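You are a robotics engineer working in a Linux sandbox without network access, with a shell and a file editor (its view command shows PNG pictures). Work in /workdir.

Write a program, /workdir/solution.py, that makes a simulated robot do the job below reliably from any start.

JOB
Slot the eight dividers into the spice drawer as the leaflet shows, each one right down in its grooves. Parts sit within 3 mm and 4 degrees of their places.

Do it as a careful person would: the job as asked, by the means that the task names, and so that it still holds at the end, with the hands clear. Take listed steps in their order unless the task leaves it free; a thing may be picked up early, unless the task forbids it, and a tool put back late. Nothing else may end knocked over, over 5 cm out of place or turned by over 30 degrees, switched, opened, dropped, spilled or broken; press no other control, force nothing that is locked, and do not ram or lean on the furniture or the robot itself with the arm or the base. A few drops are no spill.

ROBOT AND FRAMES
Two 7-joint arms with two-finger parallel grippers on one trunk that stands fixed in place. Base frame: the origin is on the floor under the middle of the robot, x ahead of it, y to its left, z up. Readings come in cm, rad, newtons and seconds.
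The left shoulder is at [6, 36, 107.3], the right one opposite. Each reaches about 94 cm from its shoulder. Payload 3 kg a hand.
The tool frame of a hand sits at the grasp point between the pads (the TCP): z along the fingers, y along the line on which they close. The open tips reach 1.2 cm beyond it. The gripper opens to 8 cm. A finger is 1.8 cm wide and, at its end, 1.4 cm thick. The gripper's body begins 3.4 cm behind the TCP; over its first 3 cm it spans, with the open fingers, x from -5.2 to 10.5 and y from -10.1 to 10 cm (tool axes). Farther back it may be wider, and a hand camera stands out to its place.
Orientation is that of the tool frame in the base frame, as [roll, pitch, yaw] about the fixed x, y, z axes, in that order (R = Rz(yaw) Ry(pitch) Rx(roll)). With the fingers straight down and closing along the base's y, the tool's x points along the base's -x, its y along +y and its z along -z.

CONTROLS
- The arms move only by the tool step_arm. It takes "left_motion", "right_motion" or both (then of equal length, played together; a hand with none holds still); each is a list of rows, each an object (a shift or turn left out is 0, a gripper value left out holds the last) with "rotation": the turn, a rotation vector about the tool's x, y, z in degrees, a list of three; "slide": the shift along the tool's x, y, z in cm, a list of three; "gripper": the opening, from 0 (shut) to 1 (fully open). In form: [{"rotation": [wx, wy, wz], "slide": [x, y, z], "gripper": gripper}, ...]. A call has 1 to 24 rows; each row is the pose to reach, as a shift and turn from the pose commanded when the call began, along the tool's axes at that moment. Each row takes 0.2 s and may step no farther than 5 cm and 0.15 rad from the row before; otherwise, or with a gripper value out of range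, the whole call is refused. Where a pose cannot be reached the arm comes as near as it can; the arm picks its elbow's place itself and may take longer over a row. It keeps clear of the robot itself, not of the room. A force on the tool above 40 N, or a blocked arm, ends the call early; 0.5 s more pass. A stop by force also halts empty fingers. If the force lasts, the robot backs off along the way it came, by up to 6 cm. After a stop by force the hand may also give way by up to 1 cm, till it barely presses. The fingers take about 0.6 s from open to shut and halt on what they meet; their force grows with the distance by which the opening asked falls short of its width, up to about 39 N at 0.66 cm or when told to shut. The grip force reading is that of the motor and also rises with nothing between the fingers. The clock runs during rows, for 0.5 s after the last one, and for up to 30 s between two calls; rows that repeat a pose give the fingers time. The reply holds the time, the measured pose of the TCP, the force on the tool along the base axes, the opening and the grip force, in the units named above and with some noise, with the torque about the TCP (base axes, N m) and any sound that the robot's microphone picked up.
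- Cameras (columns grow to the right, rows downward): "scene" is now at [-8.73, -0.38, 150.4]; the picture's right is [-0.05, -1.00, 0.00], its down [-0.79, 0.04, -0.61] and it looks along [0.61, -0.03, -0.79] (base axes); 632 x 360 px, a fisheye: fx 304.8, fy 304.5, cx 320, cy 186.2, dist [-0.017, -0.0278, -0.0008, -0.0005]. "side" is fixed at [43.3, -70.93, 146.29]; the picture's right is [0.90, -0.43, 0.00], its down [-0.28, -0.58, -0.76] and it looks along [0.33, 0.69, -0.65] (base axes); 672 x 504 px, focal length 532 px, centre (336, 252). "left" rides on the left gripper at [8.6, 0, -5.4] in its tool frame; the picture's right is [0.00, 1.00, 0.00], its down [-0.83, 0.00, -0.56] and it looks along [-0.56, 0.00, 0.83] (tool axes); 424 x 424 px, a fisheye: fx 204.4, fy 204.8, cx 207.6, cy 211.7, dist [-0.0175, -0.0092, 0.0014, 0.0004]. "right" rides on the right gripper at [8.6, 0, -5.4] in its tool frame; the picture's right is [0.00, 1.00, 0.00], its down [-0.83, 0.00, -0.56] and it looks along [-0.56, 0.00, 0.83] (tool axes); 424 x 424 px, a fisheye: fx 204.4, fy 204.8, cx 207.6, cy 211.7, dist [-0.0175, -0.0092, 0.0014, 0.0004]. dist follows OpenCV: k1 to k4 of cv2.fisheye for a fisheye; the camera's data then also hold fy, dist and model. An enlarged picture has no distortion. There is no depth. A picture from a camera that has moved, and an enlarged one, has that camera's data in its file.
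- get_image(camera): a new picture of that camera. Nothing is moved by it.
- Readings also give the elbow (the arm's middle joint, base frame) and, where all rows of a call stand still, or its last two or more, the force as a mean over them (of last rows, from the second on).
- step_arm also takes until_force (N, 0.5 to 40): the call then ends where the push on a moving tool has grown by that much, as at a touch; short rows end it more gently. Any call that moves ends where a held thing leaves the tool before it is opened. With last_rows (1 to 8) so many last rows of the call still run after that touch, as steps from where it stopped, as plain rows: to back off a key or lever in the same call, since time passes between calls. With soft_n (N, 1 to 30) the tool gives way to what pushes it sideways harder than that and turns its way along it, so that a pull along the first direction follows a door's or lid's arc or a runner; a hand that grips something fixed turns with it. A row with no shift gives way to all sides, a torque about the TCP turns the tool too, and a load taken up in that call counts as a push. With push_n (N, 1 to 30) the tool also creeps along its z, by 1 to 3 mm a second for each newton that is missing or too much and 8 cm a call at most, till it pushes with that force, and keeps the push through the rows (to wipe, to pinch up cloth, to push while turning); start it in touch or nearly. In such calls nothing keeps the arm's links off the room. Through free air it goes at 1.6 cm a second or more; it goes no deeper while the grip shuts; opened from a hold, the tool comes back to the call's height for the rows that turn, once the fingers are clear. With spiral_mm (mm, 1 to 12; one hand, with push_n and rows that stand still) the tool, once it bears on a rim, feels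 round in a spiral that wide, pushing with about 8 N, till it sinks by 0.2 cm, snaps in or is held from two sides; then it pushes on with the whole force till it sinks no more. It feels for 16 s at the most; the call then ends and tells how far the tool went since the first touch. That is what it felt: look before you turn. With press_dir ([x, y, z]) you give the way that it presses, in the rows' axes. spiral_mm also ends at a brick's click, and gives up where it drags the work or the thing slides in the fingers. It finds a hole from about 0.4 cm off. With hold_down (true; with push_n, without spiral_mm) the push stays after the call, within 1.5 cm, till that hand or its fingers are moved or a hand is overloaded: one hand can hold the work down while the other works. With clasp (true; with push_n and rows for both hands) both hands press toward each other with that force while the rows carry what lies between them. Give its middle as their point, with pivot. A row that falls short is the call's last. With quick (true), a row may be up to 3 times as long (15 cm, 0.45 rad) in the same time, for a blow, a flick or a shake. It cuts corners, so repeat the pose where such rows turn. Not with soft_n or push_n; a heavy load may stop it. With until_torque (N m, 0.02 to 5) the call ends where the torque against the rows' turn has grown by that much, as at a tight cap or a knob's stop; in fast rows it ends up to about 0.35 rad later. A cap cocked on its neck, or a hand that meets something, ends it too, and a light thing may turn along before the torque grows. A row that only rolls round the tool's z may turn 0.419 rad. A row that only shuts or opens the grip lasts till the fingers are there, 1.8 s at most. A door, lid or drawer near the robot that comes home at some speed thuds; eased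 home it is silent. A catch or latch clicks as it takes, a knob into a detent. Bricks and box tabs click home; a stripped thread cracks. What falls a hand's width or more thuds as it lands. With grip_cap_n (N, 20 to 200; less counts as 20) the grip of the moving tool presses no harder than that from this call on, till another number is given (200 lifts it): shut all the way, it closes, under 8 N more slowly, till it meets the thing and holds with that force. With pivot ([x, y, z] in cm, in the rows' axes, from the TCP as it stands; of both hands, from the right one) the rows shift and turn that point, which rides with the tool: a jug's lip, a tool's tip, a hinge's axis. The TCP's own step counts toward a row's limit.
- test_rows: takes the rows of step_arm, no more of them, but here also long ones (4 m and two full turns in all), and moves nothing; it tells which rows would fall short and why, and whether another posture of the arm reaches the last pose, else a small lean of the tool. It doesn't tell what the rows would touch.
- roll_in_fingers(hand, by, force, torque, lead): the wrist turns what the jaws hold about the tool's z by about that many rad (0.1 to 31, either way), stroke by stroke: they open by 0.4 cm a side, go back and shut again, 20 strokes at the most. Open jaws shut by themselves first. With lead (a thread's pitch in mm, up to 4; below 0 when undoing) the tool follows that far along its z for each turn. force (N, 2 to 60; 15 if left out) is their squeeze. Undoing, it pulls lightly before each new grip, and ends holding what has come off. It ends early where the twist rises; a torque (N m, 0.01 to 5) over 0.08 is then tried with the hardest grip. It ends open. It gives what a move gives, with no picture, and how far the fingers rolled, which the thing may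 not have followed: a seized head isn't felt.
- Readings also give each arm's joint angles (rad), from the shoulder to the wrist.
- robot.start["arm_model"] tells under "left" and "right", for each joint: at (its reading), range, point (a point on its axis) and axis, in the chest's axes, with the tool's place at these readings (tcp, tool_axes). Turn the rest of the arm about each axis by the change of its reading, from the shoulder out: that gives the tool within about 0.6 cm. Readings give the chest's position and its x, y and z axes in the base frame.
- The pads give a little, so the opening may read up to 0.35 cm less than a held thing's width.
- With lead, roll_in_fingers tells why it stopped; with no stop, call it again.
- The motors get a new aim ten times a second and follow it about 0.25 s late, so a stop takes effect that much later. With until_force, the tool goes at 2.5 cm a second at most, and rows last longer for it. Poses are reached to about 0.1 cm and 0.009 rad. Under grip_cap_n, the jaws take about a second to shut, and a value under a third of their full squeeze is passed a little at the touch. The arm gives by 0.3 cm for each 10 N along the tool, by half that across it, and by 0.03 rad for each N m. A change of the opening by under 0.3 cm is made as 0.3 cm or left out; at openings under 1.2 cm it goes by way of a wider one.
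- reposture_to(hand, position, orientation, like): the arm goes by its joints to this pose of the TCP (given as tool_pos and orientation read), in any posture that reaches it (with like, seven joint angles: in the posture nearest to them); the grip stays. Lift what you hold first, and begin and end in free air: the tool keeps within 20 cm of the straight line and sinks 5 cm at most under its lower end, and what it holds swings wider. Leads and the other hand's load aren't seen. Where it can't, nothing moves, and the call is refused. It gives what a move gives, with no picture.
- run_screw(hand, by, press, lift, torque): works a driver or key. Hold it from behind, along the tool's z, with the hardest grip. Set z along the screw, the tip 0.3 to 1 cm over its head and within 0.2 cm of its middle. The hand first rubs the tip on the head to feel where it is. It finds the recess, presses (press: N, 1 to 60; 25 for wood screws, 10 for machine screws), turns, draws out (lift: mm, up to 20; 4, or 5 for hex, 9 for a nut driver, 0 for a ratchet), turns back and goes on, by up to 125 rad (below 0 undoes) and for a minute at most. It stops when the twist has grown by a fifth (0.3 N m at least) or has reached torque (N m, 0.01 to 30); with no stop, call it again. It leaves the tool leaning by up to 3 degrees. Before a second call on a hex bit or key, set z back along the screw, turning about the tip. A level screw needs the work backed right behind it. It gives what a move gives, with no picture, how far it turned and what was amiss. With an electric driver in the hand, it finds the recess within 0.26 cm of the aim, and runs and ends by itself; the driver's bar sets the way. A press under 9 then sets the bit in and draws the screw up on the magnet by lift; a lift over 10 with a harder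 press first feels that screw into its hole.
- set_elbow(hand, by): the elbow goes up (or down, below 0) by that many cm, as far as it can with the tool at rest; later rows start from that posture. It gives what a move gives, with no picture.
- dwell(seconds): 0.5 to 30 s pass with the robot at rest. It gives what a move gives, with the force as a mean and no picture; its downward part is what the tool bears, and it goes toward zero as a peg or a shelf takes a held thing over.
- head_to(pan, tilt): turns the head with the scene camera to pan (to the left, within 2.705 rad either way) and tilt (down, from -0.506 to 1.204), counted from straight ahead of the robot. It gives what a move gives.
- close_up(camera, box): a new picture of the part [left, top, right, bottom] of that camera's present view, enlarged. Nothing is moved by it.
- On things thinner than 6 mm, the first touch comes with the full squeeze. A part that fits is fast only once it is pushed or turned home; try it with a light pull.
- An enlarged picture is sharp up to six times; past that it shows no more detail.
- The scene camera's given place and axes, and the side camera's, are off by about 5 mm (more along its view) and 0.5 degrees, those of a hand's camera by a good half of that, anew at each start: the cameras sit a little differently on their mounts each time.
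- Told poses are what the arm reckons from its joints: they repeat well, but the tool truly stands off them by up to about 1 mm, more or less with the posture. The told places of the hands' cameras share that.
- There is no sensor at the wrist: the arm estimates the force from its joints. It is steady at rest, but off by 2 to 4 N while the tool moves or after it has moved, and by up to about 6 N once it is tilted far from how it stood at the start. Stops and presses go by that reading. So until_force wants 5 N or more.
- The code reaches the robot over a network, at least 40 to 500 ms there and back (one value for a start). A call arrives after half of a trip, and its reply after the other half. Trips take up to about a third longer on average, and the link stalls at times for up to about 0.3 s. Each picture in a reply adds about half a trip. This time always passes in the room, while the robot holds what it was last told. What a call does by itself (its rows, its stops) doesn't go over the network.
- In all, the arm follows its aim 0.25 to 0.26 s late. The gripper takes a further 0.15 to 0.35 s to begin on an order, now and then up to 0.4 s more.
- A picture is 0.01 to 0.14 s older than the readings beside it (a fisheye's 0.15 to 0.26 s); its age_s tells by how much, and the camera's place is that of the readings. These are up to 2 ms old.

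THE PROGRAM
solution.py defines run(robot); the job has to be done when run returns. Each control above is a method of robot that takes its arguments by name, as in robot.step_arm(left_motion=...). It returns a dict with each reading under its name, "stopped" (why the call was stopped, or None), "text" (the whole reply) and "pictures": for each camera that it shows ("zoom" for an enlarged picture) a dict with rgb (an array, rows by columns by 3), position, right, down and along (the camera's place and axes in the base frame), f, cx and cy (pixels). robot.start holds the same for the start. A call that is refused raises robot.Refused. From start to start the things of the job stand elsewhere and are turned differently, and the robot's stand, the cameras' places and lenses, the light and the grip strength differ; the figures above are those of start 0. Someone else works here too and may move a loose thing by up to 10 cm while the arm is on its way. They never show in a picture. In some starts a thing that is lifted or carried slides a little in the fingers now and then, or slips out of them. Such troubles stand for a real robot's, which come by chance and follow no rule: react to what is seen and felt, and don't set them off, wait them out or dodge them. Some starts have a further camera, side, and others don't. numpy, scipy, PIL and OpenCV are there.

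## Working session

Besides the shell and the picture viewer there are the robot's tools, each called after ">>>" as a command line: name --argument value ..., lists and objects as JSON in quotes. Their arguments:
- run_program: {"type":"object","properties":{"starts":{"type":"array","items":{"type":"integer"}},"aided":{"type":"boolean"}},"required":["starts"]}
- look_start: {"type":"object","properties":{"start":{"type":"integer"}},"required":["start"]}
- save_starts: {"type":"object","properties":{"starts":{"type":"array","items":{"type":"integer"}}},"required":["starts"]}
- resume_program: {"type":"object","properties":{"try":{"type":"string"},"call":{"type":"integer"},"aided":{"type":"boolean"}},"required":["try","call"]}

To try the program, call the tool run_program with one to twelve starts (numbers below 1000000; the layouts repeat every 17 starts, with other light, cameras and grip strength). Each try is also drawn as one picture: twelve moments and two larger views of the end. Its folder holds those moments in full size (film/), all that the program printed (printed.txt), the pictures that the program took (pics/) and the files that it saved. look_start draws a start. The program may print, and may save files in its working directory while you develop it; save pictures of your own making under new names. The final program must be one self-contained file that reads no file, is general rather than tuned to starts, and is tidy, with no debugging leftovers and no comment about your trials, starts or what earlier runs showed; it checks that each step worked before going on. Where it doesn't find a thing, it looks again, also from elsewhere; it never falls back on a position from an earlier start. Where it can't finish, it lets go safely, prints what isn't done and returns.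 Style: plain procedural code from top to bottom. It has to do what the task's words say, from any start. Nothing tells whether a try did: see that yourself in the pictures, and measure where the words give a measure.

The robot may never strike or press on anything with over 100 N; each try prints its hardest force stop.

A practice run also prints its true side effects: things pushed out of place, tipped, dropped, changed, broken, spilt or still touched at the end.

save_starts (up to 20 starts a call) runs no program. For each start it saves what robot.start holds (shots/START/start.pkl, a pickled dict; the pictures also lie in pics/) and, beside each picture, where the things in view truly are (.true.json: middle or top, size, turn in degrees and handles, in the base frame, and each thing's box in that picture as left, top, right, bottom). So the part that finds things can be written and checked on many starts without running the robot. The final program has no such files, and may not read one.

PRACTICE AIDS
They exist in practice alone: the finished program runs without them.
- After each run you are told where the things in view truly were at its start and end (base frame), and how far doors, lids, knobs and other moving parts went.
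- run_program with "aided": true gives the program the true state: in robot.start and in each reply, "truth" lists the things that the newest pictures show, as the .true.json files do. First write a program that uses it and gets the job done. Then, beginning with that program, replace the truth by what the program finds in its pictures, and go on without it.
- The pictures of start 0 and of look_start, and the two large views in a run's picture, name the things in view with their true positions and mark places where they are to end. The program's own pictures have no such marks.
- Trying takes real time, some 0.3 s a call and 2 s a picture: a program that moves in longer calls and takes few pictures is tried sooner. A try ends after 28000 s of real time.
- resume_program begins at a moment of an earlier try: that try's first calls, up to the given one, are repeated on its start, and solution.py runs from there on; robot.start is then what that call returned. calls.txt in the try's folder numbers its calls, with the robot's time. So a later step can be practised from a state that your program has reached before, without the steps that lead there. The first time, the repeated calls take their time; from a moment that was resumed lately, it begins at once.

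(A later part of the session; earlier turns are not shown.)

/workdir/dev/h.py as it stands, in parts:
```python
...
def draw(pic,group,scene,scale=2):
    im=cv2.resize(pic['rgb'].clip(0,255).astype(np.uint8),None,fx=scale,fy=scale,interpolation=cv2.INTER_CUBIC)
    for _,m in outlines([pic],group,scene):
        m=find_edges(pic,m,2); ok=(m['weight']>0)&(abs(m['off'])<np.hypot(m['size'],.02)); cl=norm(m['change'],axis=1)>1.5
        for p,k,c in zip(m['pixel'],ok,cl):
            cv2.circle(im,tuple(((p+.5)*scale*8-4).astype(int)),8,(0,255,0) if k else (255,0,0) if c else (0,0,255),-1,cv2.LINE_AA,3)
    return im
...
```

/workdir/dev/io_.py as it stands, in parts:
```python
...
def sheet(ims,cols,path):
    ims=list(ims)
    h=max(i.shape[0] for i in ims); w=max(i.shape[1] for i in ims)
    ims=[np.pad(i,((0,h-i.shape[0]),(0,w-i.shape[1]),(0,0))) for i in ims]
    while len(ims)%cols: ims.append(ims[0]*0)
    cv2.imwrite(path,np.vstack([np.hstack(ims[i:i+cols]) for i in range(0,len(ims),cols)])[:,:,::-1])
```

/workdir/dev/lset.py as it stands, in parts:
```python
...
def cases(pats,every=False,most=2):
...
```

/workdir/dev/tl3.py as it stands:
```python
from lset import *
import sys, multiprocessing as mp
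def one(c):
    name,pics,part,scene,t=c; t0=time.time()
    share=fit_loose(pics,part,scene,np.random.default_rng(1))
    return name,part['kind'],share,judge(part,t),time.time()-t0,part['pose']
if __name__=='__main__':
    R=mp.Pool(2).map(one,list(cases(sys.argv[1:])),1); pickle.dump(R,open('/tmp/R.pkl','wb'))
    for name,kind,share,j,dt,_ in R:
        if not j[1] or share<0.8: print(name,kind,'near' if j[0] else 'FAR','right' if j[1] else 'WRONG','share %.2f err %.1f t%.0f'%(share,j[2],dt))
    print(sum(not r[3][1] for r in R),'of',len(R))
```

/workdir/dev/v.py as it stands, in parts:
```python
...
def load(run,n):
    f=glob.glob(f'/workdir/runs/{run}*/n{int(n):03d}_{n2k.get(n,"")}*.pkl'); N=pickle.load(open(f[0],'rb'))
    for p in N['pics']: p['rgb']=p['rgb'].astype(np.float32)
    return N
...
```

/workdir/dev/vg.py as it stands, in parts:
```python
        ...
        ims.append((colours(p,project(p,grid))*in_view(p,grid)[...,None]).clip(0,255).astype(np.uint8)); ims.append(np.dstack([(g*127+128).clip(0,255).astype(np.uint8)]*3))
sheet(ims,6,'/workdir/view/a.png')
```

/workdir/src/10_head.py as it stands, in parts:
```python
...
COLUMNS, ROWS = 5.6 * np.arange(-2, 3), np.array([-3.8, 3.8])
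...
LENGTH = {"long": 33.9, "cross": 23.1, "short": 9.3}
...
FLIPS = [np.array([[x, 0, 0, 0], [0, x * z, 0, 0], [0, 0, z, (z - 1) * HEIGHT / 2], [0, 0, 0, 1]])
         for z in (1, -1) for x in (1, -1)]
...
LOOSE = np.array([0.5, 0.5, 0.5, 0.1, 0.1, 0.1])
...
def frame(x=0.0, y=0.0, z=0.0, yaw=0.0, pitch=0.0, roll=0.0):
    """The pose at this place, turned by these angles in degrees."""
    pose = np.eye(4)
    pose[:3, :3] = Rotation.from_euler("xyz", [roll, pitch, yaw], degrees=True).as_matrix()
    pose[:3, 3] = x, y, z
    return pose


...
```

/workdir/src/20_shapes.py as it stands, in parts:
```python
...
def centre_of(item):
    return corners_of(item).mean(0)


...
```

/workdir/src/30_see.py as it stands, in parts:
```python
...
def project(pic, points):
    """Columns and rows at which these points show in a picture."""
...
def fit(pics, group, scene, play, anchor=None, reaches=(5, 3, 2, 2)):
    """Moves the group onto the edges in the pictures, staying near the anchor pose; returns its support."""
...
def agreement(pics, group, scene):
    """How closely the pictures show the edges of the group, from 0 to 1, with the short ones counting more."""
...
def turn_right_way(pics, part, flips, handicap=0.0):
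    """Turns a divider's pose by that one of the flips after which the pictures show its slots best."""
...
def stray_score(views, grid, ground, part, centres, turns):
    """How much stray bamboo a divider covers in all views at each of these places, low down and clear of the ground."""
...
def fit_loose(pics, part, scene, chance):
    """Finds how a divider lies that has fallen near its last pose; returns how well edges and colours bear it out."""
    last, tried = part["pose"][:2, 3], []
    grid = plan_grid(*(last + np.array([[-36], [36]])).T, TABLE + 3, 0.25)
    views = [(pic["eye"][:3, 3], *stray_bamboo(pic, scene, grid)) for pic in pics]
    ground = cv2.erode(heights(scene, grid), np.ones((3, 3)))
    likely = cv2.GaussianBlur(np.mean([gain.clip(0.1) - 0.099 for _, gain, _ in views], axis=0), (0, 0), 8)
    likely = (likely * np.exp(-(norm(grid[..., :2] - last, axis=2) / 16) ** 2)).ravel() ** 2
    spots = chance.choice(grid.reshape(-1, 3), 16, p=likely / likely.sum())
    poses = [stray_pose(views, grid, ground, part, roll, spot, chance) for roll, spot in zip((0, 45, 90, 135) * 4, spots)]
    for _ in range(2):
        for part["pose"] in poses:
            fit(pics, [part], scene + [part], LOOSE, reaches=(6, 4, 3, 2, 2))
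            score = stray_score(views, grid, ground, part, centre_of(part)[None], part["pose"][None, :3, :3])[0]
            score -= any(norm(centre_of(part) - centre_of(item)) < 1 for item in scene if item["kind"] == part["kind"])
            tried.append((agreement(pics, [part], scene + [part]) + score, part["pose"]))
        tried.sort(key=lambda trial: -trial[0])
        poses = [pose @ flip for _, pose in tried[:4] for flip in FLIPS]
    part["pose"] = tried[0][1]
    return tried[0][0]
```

```bash
cd /workdir; cat dev/scan.py; python3 dev/scan.py 008 009 010 013 014 | cut -c1-220 | head -120
```

```text
import sys,re,glob,numpy as np
for f in sorted(sum([glob.glob(f'/workdir/runs/{a}*/log.txt') for a in sys.argv[1:]],[])):
    print('==',f.split('/')[-2]); slot=''; lo={}
    for l in open(f):
        if l.startswith('====='): slot=re.sub(r'np.float64|[(),\']','',l[6:]).strip()
        m=re.match(r'(held|part) (\w+) ([\d.]+) \[([^\]]*)\]',l)
        if m:
            v=np.array(m[4].split(),float); lo[m[1]]=min(lo.get(m[1],1),float(m[3]))
            if max(abs(v[:3]))>0.2 or max(abs(v[3:]))>2 or float(m[3])<0.7: print('  ',slot,'|',l.strip()[:130])
        m=re.match(r'locate (\w+) \([^)]*\) ([\d.]+) \[([^\]]*)\]',l)
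        if m:
            v=np.array(m[3].split(),float); lo[m[1]]=min(lo.get(m[1],1),float(m[2]))
            if slot and (max(abs(v[:2]))>0.8 or float(m[2])<0.5): print('  ',slot,'|',l.strip()[:130])
        if 'left the tool' in l or 'Trouble' in l or 'thud' in l or 'Error' in l: print('  ',slot,'|',l.strip()[:60],'...',l.strip()[-110:])
    print('   lows',lo)
== 008_start3
   cross -11.2 0.0 90 136.5 | part cross 0.89 [ 0.23  0.   -0.    0.05  0.01 -0.02]
   cross -11.2 0.0 90 136.5 | held cross 0.85 [-0.08 -0.11 -0.15 -0.    2.67 -0.14] in drawer (-11.18 0.09 12.48 | 90.08 1.14 -0.01)
   short 5.6 6.9 -90 293.2 | held short 0.85 [ 0.1  -0.03  0.19  0.02  2.06 -0.07] in drawer (5.72 6.57 12.72 | -90.01 0.95 0.30)
   short 5.6 6.9 -90 293.2 | held short 0.64 [ 0.01  0.01  0.03  0.    0.34 -0.03] in drawer (5.58 6.89 11.54 | -89.85 0.22 0.27)
   short 5.6 6.9 -90 293.2 | held short 0.66 [0.04 0.01 0.06 0.01 0.86 0.07] in drawer (5.62 6.92 9.74 | -89.82 0.20 0.14)
   short 5.6 -6.9 90 337.2 | held short 0.64 [ 0.25 -0.01  0.02  0.02 -3.18 -0.24] in drawer (5.59 -6.78 12.49 | 89.60 -2.26 0.23)
   lows {'stand': 0.58, 'drawer': 0.72, 'part': 0.84, 'held': 0.64}
== 009_start17
   cross -11.2 0.0 90 163.3 | held cross 0.64 [-0.08  0.03 -0.12  0.    0.57  0.38] in drawer (-11.25 -0.05 9.52 | 90.25 0.21 -0.18)
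   cross 0.0 0.0 90 266.5 | part cross 0.89 [0.21 0.01 0.   0.1  0.01 0.03]
   cross 0.0 0.0 90 266.5 | held cross 0.73 [-0.23  0.09  0.05  0.02 -0.55  0.02] in drawer (-0.02 -0.30 12.44 | 89.75 -0.36 0.12)
   lows {'stand': 0.57, 'drawer': 0.71, 'part': 0.84, 'held': 0.64}
== 009_start18
   lows {'stand': 0.68, 'drawer': 0.76, 'part': 0.83, 'held': 0.73}
== 009_start19
   cross -5.6 0.0 90 196.7 | part cross 0.89 [-0.23 -0.    0.    0.01 -0.   -0.05]
   cross -5.6 0.0 90 196.7 | held cross 0.74 [ 0.31 -0.05  0.09  0.01 -0.03 -0.29] in drawer (-5.63 -0.39 12.46 | -90.00 0.07 0.15)
   cross 11.2 0.0 90 285.8 | part cross 0.87 [-0.24  0.    0.    0.01 -0.01 -0.04]
   cross 11.2 0.0 90 285.8 | held cross 0.72 [ 0.36 -0.03  0.12 -0.01 -0.99 -0.26] in drawer (11.18 -0.42 12.53 | -90.10 -0.50 0.13)
   short 5.6 6.9 -90 333.9 | held short 0.69 [-0.05 -0.01 -0.03  0.    0.75 -0.08] in drawer (5.60 6.91 9.68 | -89.98 0.41 0.23)
   lows {'stand': 0.64, 'drawer': 0.69, 'part': 0.84, 'held': 0.69}
== 009_start21
   long 0.0 3.8 0 122.1 | held long 0.74 [ 0.05 -0.04  0.38 -0.    2.42 -0.34] in drawer (0.02 3.75 12.75 | 179.37 1.44 -0.18)
   cross -5.6 0.0 90 229.5 | held cross 0.8 [-0.26  0.04  0.17  0.    1.16  0.19] in drawer (-5.42 0.24 12.58 | -90.07 0.80 -0.10)
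   cross 0.0 0.0 90 279.3 | held cross 0.81 [-0.01  0.02  0.26  0.01  1.65  0.31] in drawer (0.15 -0.00 12.68 | -90.01 1.16 -0.16)
   cross 11.2 0.0 90 329.0 | held cross 0.69 [-0.01  0.   -0.02  0.01 -0.51  0.04] in drawer (11.21 0.04 9.63 | -89.86 -0.21 -0.01)
   short 5.6 -6.9 90 441.8 | locate stand (85.63 35.35 74.04 | -86.92 0.03 -0.05) 0.36 [ 0.05  0.02  0.02 -0.01 -0.02 -0.1 ]
   short 5.6 -6.9 90 441.8 | part short 0.4 [-0.03  0.03 -0.   -0.04  0.   -0.03]
   short 5.6 -6.9 90 441.8 | held short 0.65 [ 0.05 -0.01  0.03 -0.    0.31 -0.  ] in drawer (5.58 -6.88 9.62 | 90.20 -0.27 -0.22)
   lows {'stand': 0.36, 'drawer': 0.72, 'part': 0.4, 'held': 0.65}
== 009_start22
   long 0.0 -3.8 0 65.0 | held long 0.9 [-0.05 -0.01 -0.28  0.02  3.23  0.24] in drawer (-0.07 -3.79 12.14 | 0.34 1.72 0.18)
   long 0.0 -3.8 0 65.0 | held long 0.92 [ 0.01 -0.02 -0.38  0.01  4.67 -0.03] in drawer (0.06 -3.81 11.00 | -0.07 2.58 0.16)
   cross -11.2 0.0 90 149.2 | part cross 0.92 [ 0.27 -0.   -0.   -0.2   0.01 -0.06]
   cross -11.2 0.0 90 149.2 | held cross 0.64 [-0.08  0.2   0.01 -0.03  0.02  0.06] in drawer (-11.19 -0.16 12.30 | 89.85 0.33 -0.29)
   cross -5.6 0.0 90 198.8 | part cross 0.91 [ 0.24 -0.01 -0.   -0.1   0.01 -0.02]
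   cross 0.0 0.0 90 239.7 | held cross 0.67 [ 0.21  0.2   0.07  0.01 -2.    0.01] in drawer (-0.16 0.25 12.45 | 90.07 -1.29 -0.01)
   cross 0.0 0.0 90 239.7 | held cross 0.69 [-0.01  0.01 -0.02  0.01  0.44  0.18] in drawer (-0.01 -0.02 9.64 | 90.16 0.02 -0.09)
   cross 11.2 0.0 90 282.1 | held cross 0.75 [ 0.05  0.23  0.17  0.01 -0.79  0.34] in drawer (11.01 0.14 12.48 | 90.07 -0.11 0.04)
   short 5.6 6.9 -90 320.4 | held short 0.62 [ 0.03  0.03 -0.03 -0.    0.79  0.01] in drawer (5.66 6.85 11.45 | -90.21 0.33 0.04)
   short 5.6 6.9 -90 320.4 | held short 0.64 [-0.04 -0.01  0.02  0.    0.21 -0.06] in drawer (5.60 6.95 9.59 | -89.73 0.27 0.32)
   short 5.6 -6.9 90 370.7 | move left (79.82 32.97 87.96 | -164.93 -0.17 0.09) err [ 0.0 ... .0 21.5 stopped in row 6 (left hand): the held thing left the tool; the commanded pose is now the measured one
   short 5.6 -6.9 90 370.7 | raise Trouble(f"the {hand} hand did not get where it was sen ... raise Trouble(f"the {hand} hand did not get where it was sent")
   short 5.6 -6.9 90 370.7 | <run_path>.Trouble: the left hand did not get where it was s ... <run_path>.Trouble: the left hand did not get where it was sent
   lows {'stand': 0.54, 'drawer': 0.77, 'part': 0.82, 'held': 0.62}
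== 009_start23
   long 0.0 3.8 0 102.8 | held long 0.83 [-0.05  0.02 -0.17 -0.   -3.71  0.16] in drawer (0.00 3.74 12.15 | -179.68 -2.14 -0.16)
   cross -11.2 0.0 90 140.0 | held cross 0.62 [ 0.17  0.17 -0.06 -0.01  0.05 -0.17] in drawer (-11.11 0.15 12.22 | 90.00 0.25 -0.22)
   cross -11.2 0.0 90 140.0 | held cross 0.68 [ 0.09  0.04 -0.21 -0.01  1.57  0.21] in drawer (-11.22 0.13 11.20 | 90.12 1.04 0.24)
   cross -11.2 0.0 90 140.0 | held cross 0.64 [-0.17 -0.02  0.01 -0.01  1.16 -0.07] in drawer (-11.19 -0.05 9.63 | 90.03 0.47 0.18)
   cross -5.6 0.0 90 184.2 | held cross 0.79 [ 0.2   0.21  0.1  -0.01 -0.26  0.25] in drawer (-5.79 0.21 12.33 | 90.16 0.32 -0.07)
   cross -5.6 0.0 90 184.2 | held cross 0.68 [ 0.04  0.01 -0.04 -0.    0.61 -0.15] in drawer (-5.61 0.07 9.47 | 90.17 0.34 -0.12)
   cross 0.0 0.0 90 221.1 | held cross 0.71 [ 0.03  0.22  0.02 -0.02  0.51  0.45] in drawer (-0.11 0.06 12.29 | 90.09 0.33 0.10)
   cross 0.0 0.0 90 221.1 | held cross 0.65 [-0.02  0.02 -0.13 -0.01  1.05 -0.12] in drawer (-0.00 -0.01 9.55 | 89.96 0.62 0.08)
   cross 11.2 0.0 90 259.7 | part cross 0.93 [ 0.23  0.02 -0.   -0.    0.    0.19]
   cross 11.2 0.0 90 259.7 | held cross 0.77 [ 0.02  0.22 -0.16 -0.    0.21  0.13] in drawer (11.07 0.03 12.18 | 90.17 0.68 0.02)
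   short 5.6 -6.9 90 340.8 | locate stand (80.43 33.75 73.98 | -91.96 -0.11 -0.06) 0.46 [ 0.07 -0.09 -0.05 -0.08 -0.17 -0.04]
   lows {'stand': 0.46, 'drawer': 0.7, 'part': 0.85, 'held': 0.62}
== 010_start24
   cross -11.2 0.0 90 169.9 | held cross 0.63 [-0.03 -0.05 -0.13 -0.01  1.29 -0.06] in drawer (-11.19 -0.03 9.41 | 90.05 0.39 -0.11)
   cross -5.6 0.0 90 225.3 | part cross 0.91 [ 0.25 -0.   -0.    0.05  0.01 -0.  ]
   cross -5.6 0.0 90 225.3 | held cross 0.62 [ 0.03 -0.02 -0.12 -0.01  1.09 -0.07] in drawer (-5.54 0.05 9.52 | 90.03 0.49 0.18)
   cross 11.2 0.0 90 325.9 | move right (80.43 -22.47 87.99 | 4.79 0.00 0.32) err [-0.04  ... 0 21.0 stopped in row 5 (right hand): the held thing left the tool; the commanded pose is now the measured one
   cross 11.2 0.0 90 325.9 | raise Trouble(f"the {hand} hand did not get where it was sen ... raise Trouble(f"the {hand} hand did not get where it was sent")
   cross 11.2 0.0 90 325.9 | <run_path>.Trouble: the right hand did not get where it was  ... <run_path>.Trouble: the right hand did not get where it was sent
   lows {'stand': 0.75, 'drawer': 0.78, 'part': 0.86, 'held': 0.62}
== 010_start25
   cross -11.2 0.0 90 138.2 | part cross 0.93 [ 0.21  0.    0.   -0.25  0.01 -0.02]
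   cross -11.2 0.0 90 138.2 | held cross 0.67 [-0.03 -0.02 -0.11 -0.    1.04  0.02] in drawer (-11.24 0.03 9.52 | 90.11 0.33 -0.11)
   short 5.6 6.9 -90 302.1 | held short 0.77 [ 0.07 -0.02  0.09 -0.03 -2.06 -0.24] in drawer (5.48 6.87 12.44 | -89.67 -1.20 -0.05)
   short 5.6 6.9 -90 302.1 | held short 0.65 [-0.    0.03  0.02 -0.02  0.44 -0.05] in drawer (5.62 6.91 10.37 | -90.02 0.19 -0.04)
   lows {'stand': 0.56, 'drawer': 0.75, 'part': 0.81, 'held': 0.65}
== 010_start26
   short 5.6 -6.9 90 386.0 | held short 0.78 [-0.05 -0.01 -0.11 -0.01  2.98 -0.34] in drawer (5.61 -6.87 9.40 | 89.67 1.70 -0.40)
   lows {'stand': 0.62, 'drawer': 0.78, 'part': 0.86, 'held': 0.73}
== 010_start27
   cross -11.2 0.0 90 145.2 | part cross 0.91 [ 0.23  0.   -0.    0.04  0.01 -0.01]
   cross -11.2 0.0 90 145.2 | held cross 0.83 [-0.1  -0.08 -0.16  0.    2.21  0.11] in drawer (-11.35 -0.09 12.18 | 90.22 1.52 -0.44)
   cross 0.0 0.0 90 230.1 | held cross 0.63 [ 0.01  0.04 -0.05 -0.01  0.39  0.06] in drawer (-0.02 0.02 9.54 | 89.95 0.25 0.03)
   short 5.6 -6.9 90 358.6 | held short 0.68 [-0.    0.   -0.08 -0.01  1.9   0.09] in drawer (5.56 -6.83 9.55 | 89.97 0.81 -0.19)
   lows {'stand': 0.65, 'drawer': 0.77, 'part': 0.84, 'held': 0.63}
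== 010_start28
   cross -11.2 0.0 90 147.3 | part cross 0.91 [ 0.24  0.   -0.    0.03  0.01 -0.06]
   cross -11.2 0.0 90 147.3 | move right (68.73 -49.48 88.05 | 25.13 0.11 -0.21) err [ 0.1 ... 0 17.7 stopped in row 5 (right hand): the held thing left the tool; the commanded pose is now the measured one
   cross -11.2 0.0 90 147.3 | raise Trouble(f"the {hand} hand did not get where it was sen ... raise Trouble(f"the {hand} hand did not get where it was sent")
   cross -11.2 0.0 90 147.3 | <run_path>.Trouble: the right hand did not get where it was  ... <run_path>.Trouble: the right hand did not get where it was sent
   lows {'stand': 0.66, 'drawer': 0.75, 'part': 0.9, 'held': 0.79}
== 010_start29
   cross -11.2 0.0 90 161.1 | part cross 0.88 [ 0.33  0.01 -0.    0.08 -0.    0.08]
   cross -11.2 0.0 90 161.1 | held cross 0.4 [-0.02  0.   -0.01 -0.01  0.41 -0.01] in drawer (-11.12 0.13 12.24 | 89.82 0.38 -0.14)
   cross -11.2 0.0 90 161.1 | held cross 0.47 [ 0.02  0.   -0.03 -0.    0.02 -0.1 ] in drawer (-11.18 -0.00 11.48 | 89.74 0.03 -0.14)
   cross -11.2 0.0 90 161.1 | held cross 0.38 [-0.05 -0.02 -0.03  0.01  0.51  0.04] in drawer (-11.16 0.00 9.55 | 89.81 0.13 0.29)
   cross -5.6 0.0 90 205.1 | held cross 0.51 [ 0.04 -0.13  0.07  0.01 -0.38 -0.06] in drawer (-5.50 0.38 12.40 | 90.28 0.19 0.05)
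   cross -5.6 0.0 90 205.1 | held cross 0.49 [-0.03 -0.04  0.   -0.    0.03 -0.13] in drawer (-5.63 0.02 11.35 | 90.19 0.06 0.04)
   cross -5.6 0.0 90 205.1 | held cross 0.44 [-0.05  0.   -0.02  0.01  0.52 -0.07] in drawer (-5.57 -0.07 9.62 | 89.67 0.17 0.05)
   cross 0.0 0.0 90 248.2 | part cross 0.91 [ 0.24  0.    0.   -0.03  0.02 -0.  ]
   cross 0.0 0.0 90 248.2 | held cross 0.69 [-0.04  0.   -0.1  -0.01  0.95  0.06] in drawer (0.01 -0.02 9.52 | 89.87 0.65 0.19)
   short 5.6 6.9 -90 340.1 | raise Trouble(f"the {hand} hand did not get where it was sen ... raise Trouble(f"the {hand} hand did not get where it was sent")
   short 5.6 6.9 -90 340.1 | <run_path>.Trouble: the left hand did not get where it was s ... <run_path>.Trouble: the left hand did not get where it was sent
   lows {'stand': 0.61, 'drawer': 0.75, 'part': 0.84, 'held': 0.38}
== 010_start30
   cross -11.2 0.0 90 144.0 | held cross 0.54 [-0.05  0.02 -0.07 -0.    0.51  0.08] in drawer (-11.20 -0.01 9.56 | 90.20 0.08 0.17)
   cross -5.6 0.0 90 191.5 | held cross 0.66 [ 0.    0.01 -0.05 -0.    0.68 -0.1 ] in drawer (-5.58 0.01 9.45 | 90.15 0.54 -0.30)
   cross 0.0 0.0 90 234.2 | part cross 0.89 [ 0.22  0.01 -0.   -0.18  0.01  0.01]
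   short 5.6 6.9 -90 319.7 | held short 0.69 [-0.   -0.02 -0.16 -0.01  3.98  0.33] in drawer (5.55 7.02 12.12 | -89.97 2.67 -0.07)
   short 5.6 6.9 -90 319.7 | held short 0.76 [ 0.03 -0.    0.05  0.   -4.27 -0.08] in drawer (5.63 6.83 11.46 | -89.96 -2.32 -0.11)
   short 5.6 6.9 -90 319.7 | held short 0.63 [-0.04  0.    0.07 -0.   -0.08  0.07] in drawer (5.57 6.91 9.62 | -90.00 -0.08 0.37)
   short 5.6 -6.9 90 371.4 | held short 0.68 [-0.01  0.01 -0.1   0.01  1.78  0.15] in drawer (5.59 -6.88 9.50 | 90.15 1.12 -0.04)
   lows {'stand': 0.71, 'drawer': 0.74, 'part': 0.87, 'held': 0.54}
== 010_start31
   cross -11.2 0.0 90 138.8 | part cross 0.91 [ 0.21 -0.01  0.   -0.    0.02 -0.01]
   short 5.6 6.9 -90 298.4 | held short 0.69 [-0.03 -0.02 -0.03 -0.01 -0.13 -0.12] in drawer (5.62 6.92 11.34 | -90.35 0.10 -0.23)
   short 5.6 -6.9 90 348.8 | held short 0.74 [-0.03 -0.01 -0.06  0.    2.37  0.14] in drawer (5.63 -6.86 9.49 | 89.80 1.14 0.28)
   lows {'stand': 0.66, 'drawer': 0.74, 'part': 0.85, 'held': 0.69}
== 010_start32
   long 0.0 -3.8 0 60.5 | locate drawer (76.95 -6.58 74.02 | -178.84 0.02 -0.04) 0.87 [-1.6   0.28  0.06 -0.05 -0.03 16.83]
   cross -11.2 0.0 90 143.8 | raise Trouble(f"the {hand} hand did not get where it was sen ... raise Trouble(f"the {hand} hand did not get where it was sent")
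   cross -11.2 0.0 90 143.8 | <run_path>.Trouble: the right hand did not get where it was  ... <run_path>.Trouble: the right hand did not get where it was sent
   lows {'stand': 0.73, 'drawer': 0.22, 'part': 0.91, 'held': 0.76}
```

```bash
cd /workdir/dev; cat io_.py | head -40; cat vg.py; cat > vs.py <<'EOF'
# one picture of the last loose note of each run
from lset import *
ims=[]
for a in sys.argv[1:]:
    f=sorted(glob.glob(f'/workdir/runs/{a}/*loose.pkl'))[-1]
    for name,pics,part,scene,t in cases([a+'/'+f[-14:-10]+'_']):
        p=pics[1]; im=cv2.resize(p['rgb'].astype(np.uint8),None,fx=2,fy=2,interpolation=cv2.INTER_CUBIC)
        u,v=(project(p,np.array(t['centre']))*2).astype(int); cv2.circle(im,(int(u),int(v)),5,(255,0,0),2)
        u,v=np.clip([u,v],200,848-200); im=im[v-200:v+200,u-200:u+200].copy(); cv2.putText(im,name,(4,16),0,0.55,(255,255,0),2); ims.append(im)
sheet(ims,4,'/workdir/view/a.png')
EOF
python3 vs.py 016_start0 016_start3 016_start4 017_start0 017_start2 017_start6 018_start3 018_start7 017_start9 018_start12 018_start2 018_start8
```

```text
import json,glob,pickle,cv2,numpy as np
def load_pic(path):
    c=json.load(open(path[:-4]+'.json'))
    for k in ('position','right','down','along','dist'):
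        if k in c: c[k]=np.array(c[k],float)
    c['rgb']=cv2.imread(path)[:,:,::-1].copy()
    return c
def truth(s):
    th={}
    for f in glob.glob(f'/workdir/shots/{s%17}/pics/*.true.json'):
        for t in json.load(open(f))['things']:
            th[(t['name'],tuple(t['centre']))]=t
    return list(th.values())
def sheet(ims,cols,path):
    ims=list(ims)
    h=max(i.shape[0] for i in ims); w=max(i.shape[1] for i in ims)
    ims=[np.pad(i,((0,h-i.shape[0]),(0,w-i.shape[1]),(0,0))) for i in ims]
    while len(ims)%cols: ims.append(ims[0]*0)
    cv2.imwrite(path,np.vstack([np.hstack(ims[i:i+cols]) for i in range(0,len(ims),cols)])[:,:,::-1])
from h import *
import sys
ims=[]
for a in sys.argv[1:]:
    N=pickle.load(open(glob.glob(f'/workdir/runs/{a}*loose.pkl')[0],'rb')); part=N['group'][0]
    grid = plan_grid(*(part['pose'][:2,3] + np.array([[-30], [30]])).T, TABLE + 3, 0.25)
    for p in N['pics']:
        p['rgb']=p['rgb'].astype(np.float32)
        g=stray_bamboo(p,N['scene'],grid)[0]
        ims.append((colours(p,project(p,grid))*in_view(p,grid)[...,None]).clip(0,255).astype(np.uint8)); ims.append(np.dstack([(g*127+128).clip(0,255).astype(np.uint8)]*3))
sheet(ims,6,'/workdir/view/a.png')
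```

View /workdir/view/a.png

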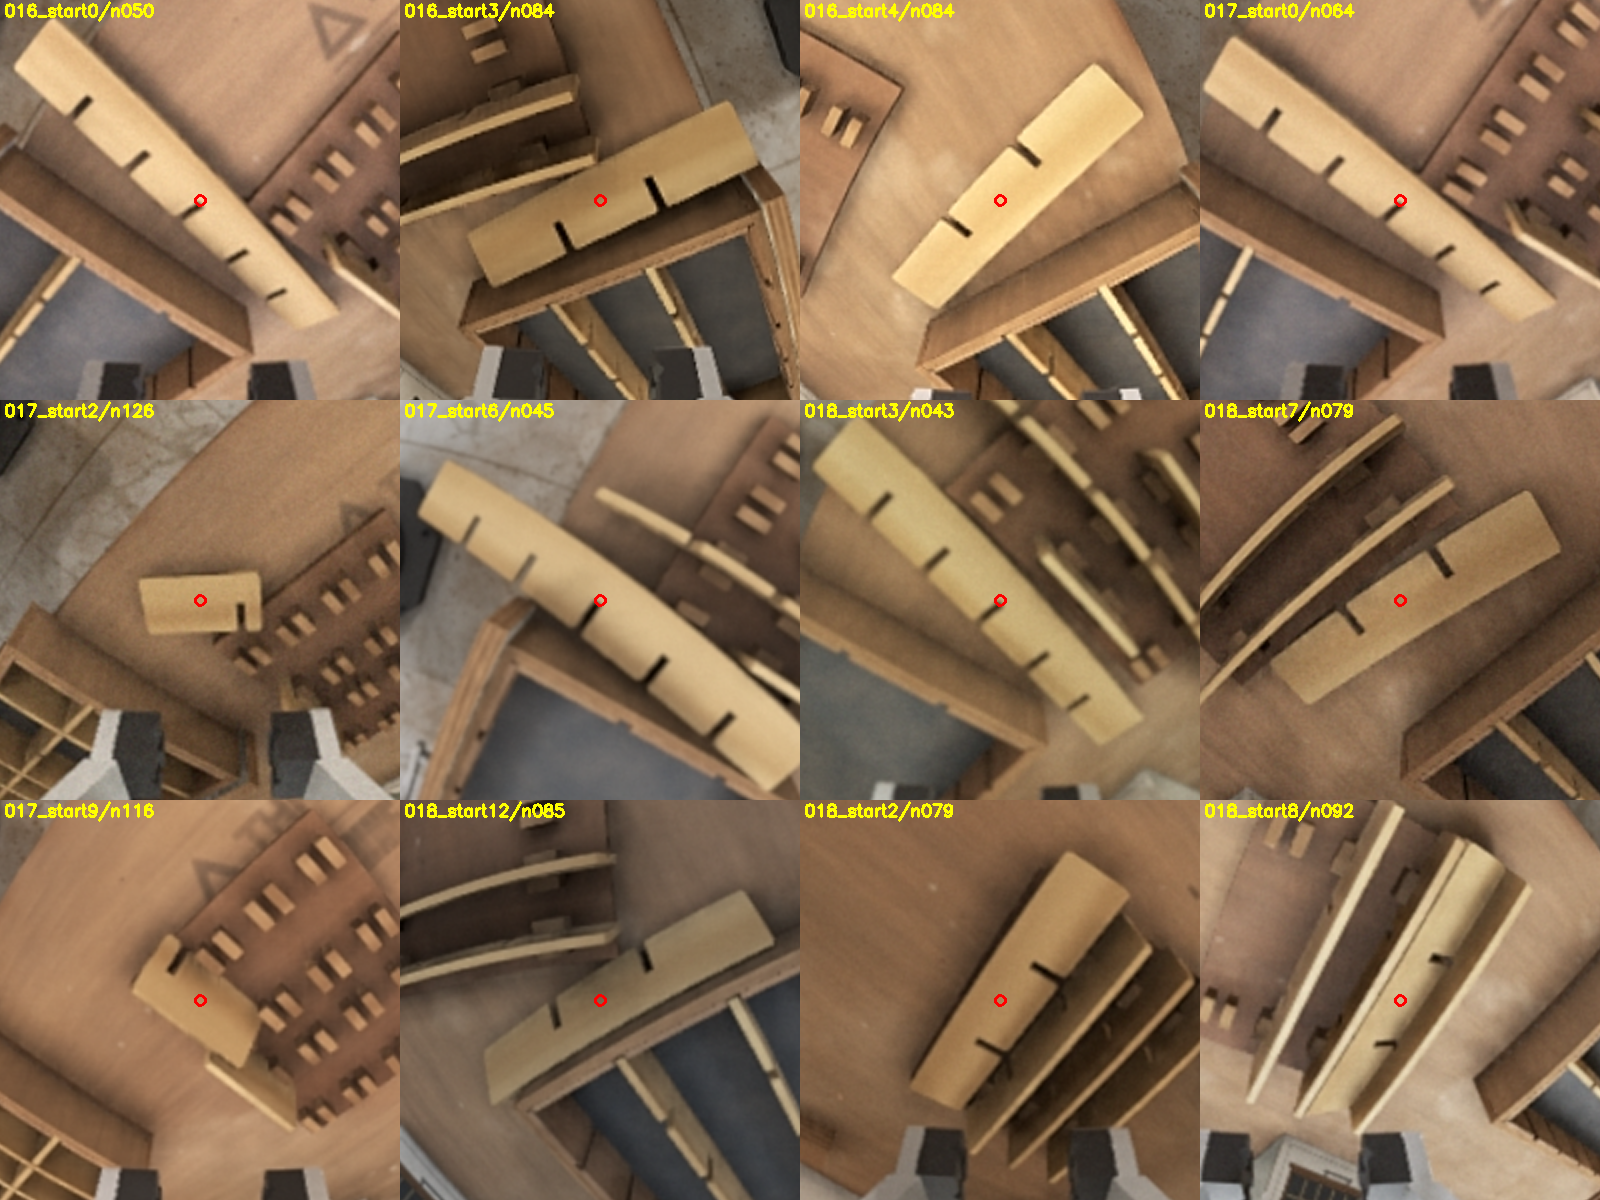

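```bash
cd /workdir; python3 - <<'EOF'
import re
p='src/30_see.py'; s=open(p).read()
old=s[s.index("    for _ in range(2):\n        for part[\"pose\"] in poses:"):]
new='''    for _ in range(2):
        for part["pose"] in poses:
            fit(pics, [part], scene + [part], LOOSE, reaches=(6, 4, 3, 2))
            turn_right_way(pics, part, FLIPS)
            fit(pics, [part], scene + [part], LOOSE, reaches=(4, 3, 2, 2))
            score = stray_score(views, grid, ground, part, centre_of(part)[None], part["pose"][None, :3, :3])[0]
            score -= any(norm(centre_of(part) - centre_of(item)) < 1 for item in scene if item["kind"] == part["kind"])
            tried.append((agreement(pics, [part], scene + [part]) + score, part["pose"]))
        tried.sort(key=lambda trial: -trial[0])
        poses = [pose @ frame(x=by) for _, pose in tried[:3] for by in COLUMNS[1:4] * LENGTH[part["kind"]] / LENGTH["long"]]
    part["pose"] = tried[0][1]
    return tried[0][0]


'''
open(p,'w').write(s.replace(old,new))
EOF
cd dev; export OMP_NUM_THREADS=1; time python3 tl3.py 016 017 018
```

```text
017_start10/n038 long FAR WRONG share 1.14 err 5.5 t8
017_start10/n041 long FAR WRONG share 1.22 err 5.5 t8
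017_start10/n059 cross near right share 0.72 err 0.1 t6
017_start4/n095 short near WRONG share 0.59 err 0.1 t6
017_start4/n098 short near right share 0.66 err 0.1 t6
017_start6/n024 long FAR WRONG share 0.64 err 11.1 t8
017_start6/n027 long FAR WRONG share 0.64 err 11.1 t7
017_start9/n095 short near right share 0.79 err 0.2 t6
018_start0/n099 short near right share 0.60 err 0.2 t6
018_start0/n102 short near right share 0.65 err 0.2 t6
018_start11/n105 short near right share 0.76 err 0.1 t6
018_start11/n108 short near right share 0.74 err 0.1 t6
018_start6/n106 short near right share 0.77 err 0.1 t6
018_start8/n071 cross FAR WRONG share 0.86 err 1.1 t7
018_start9/n107 short near right share 0.77 err 0.1 t6
018_start9/n110 short near right share 0.77 err 0.1 t6
6 of 86
real	4m52.593s
user	9m33.062s
sys	0m5.760s
```

```bash
cd /workdir/dev; cat > vr.py <<'EOF'
from lset import *
import sys
R={r[0]:r for r in pickle.load(open('/tmp/R.pkl','rb'))}; ims=[]
for a in sys.argv[1:]:
    for name,pics,part,scene,t in cases([a+'_']):
        part['pose']=R[name][5]; print(name,t['centre'],t['yaw'],t['tilt'],centre_of(part).round(1))
        for p in pics:
            im=draw(p,[part],scene+[part],1.25); ims.append(im)
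sheet(ims,3,'/workdir/view/a.png')
EOF
python3 vr.py 017_start10/n038 017_start6/n024 018_start8/n071
```

```text
017_start10/n038 [67.2, 32.1, 76.2] 17.0 91 [72.4 33.7 77. ]
017_start6/n024 [66.4, 26.2, 75.6] -10.0 93 [77.  24.3 78.5]
018_start8/n071 [76.2, -25.2, 78.0] 11.0 59 [ 76.4 -26.2  78.6]
```

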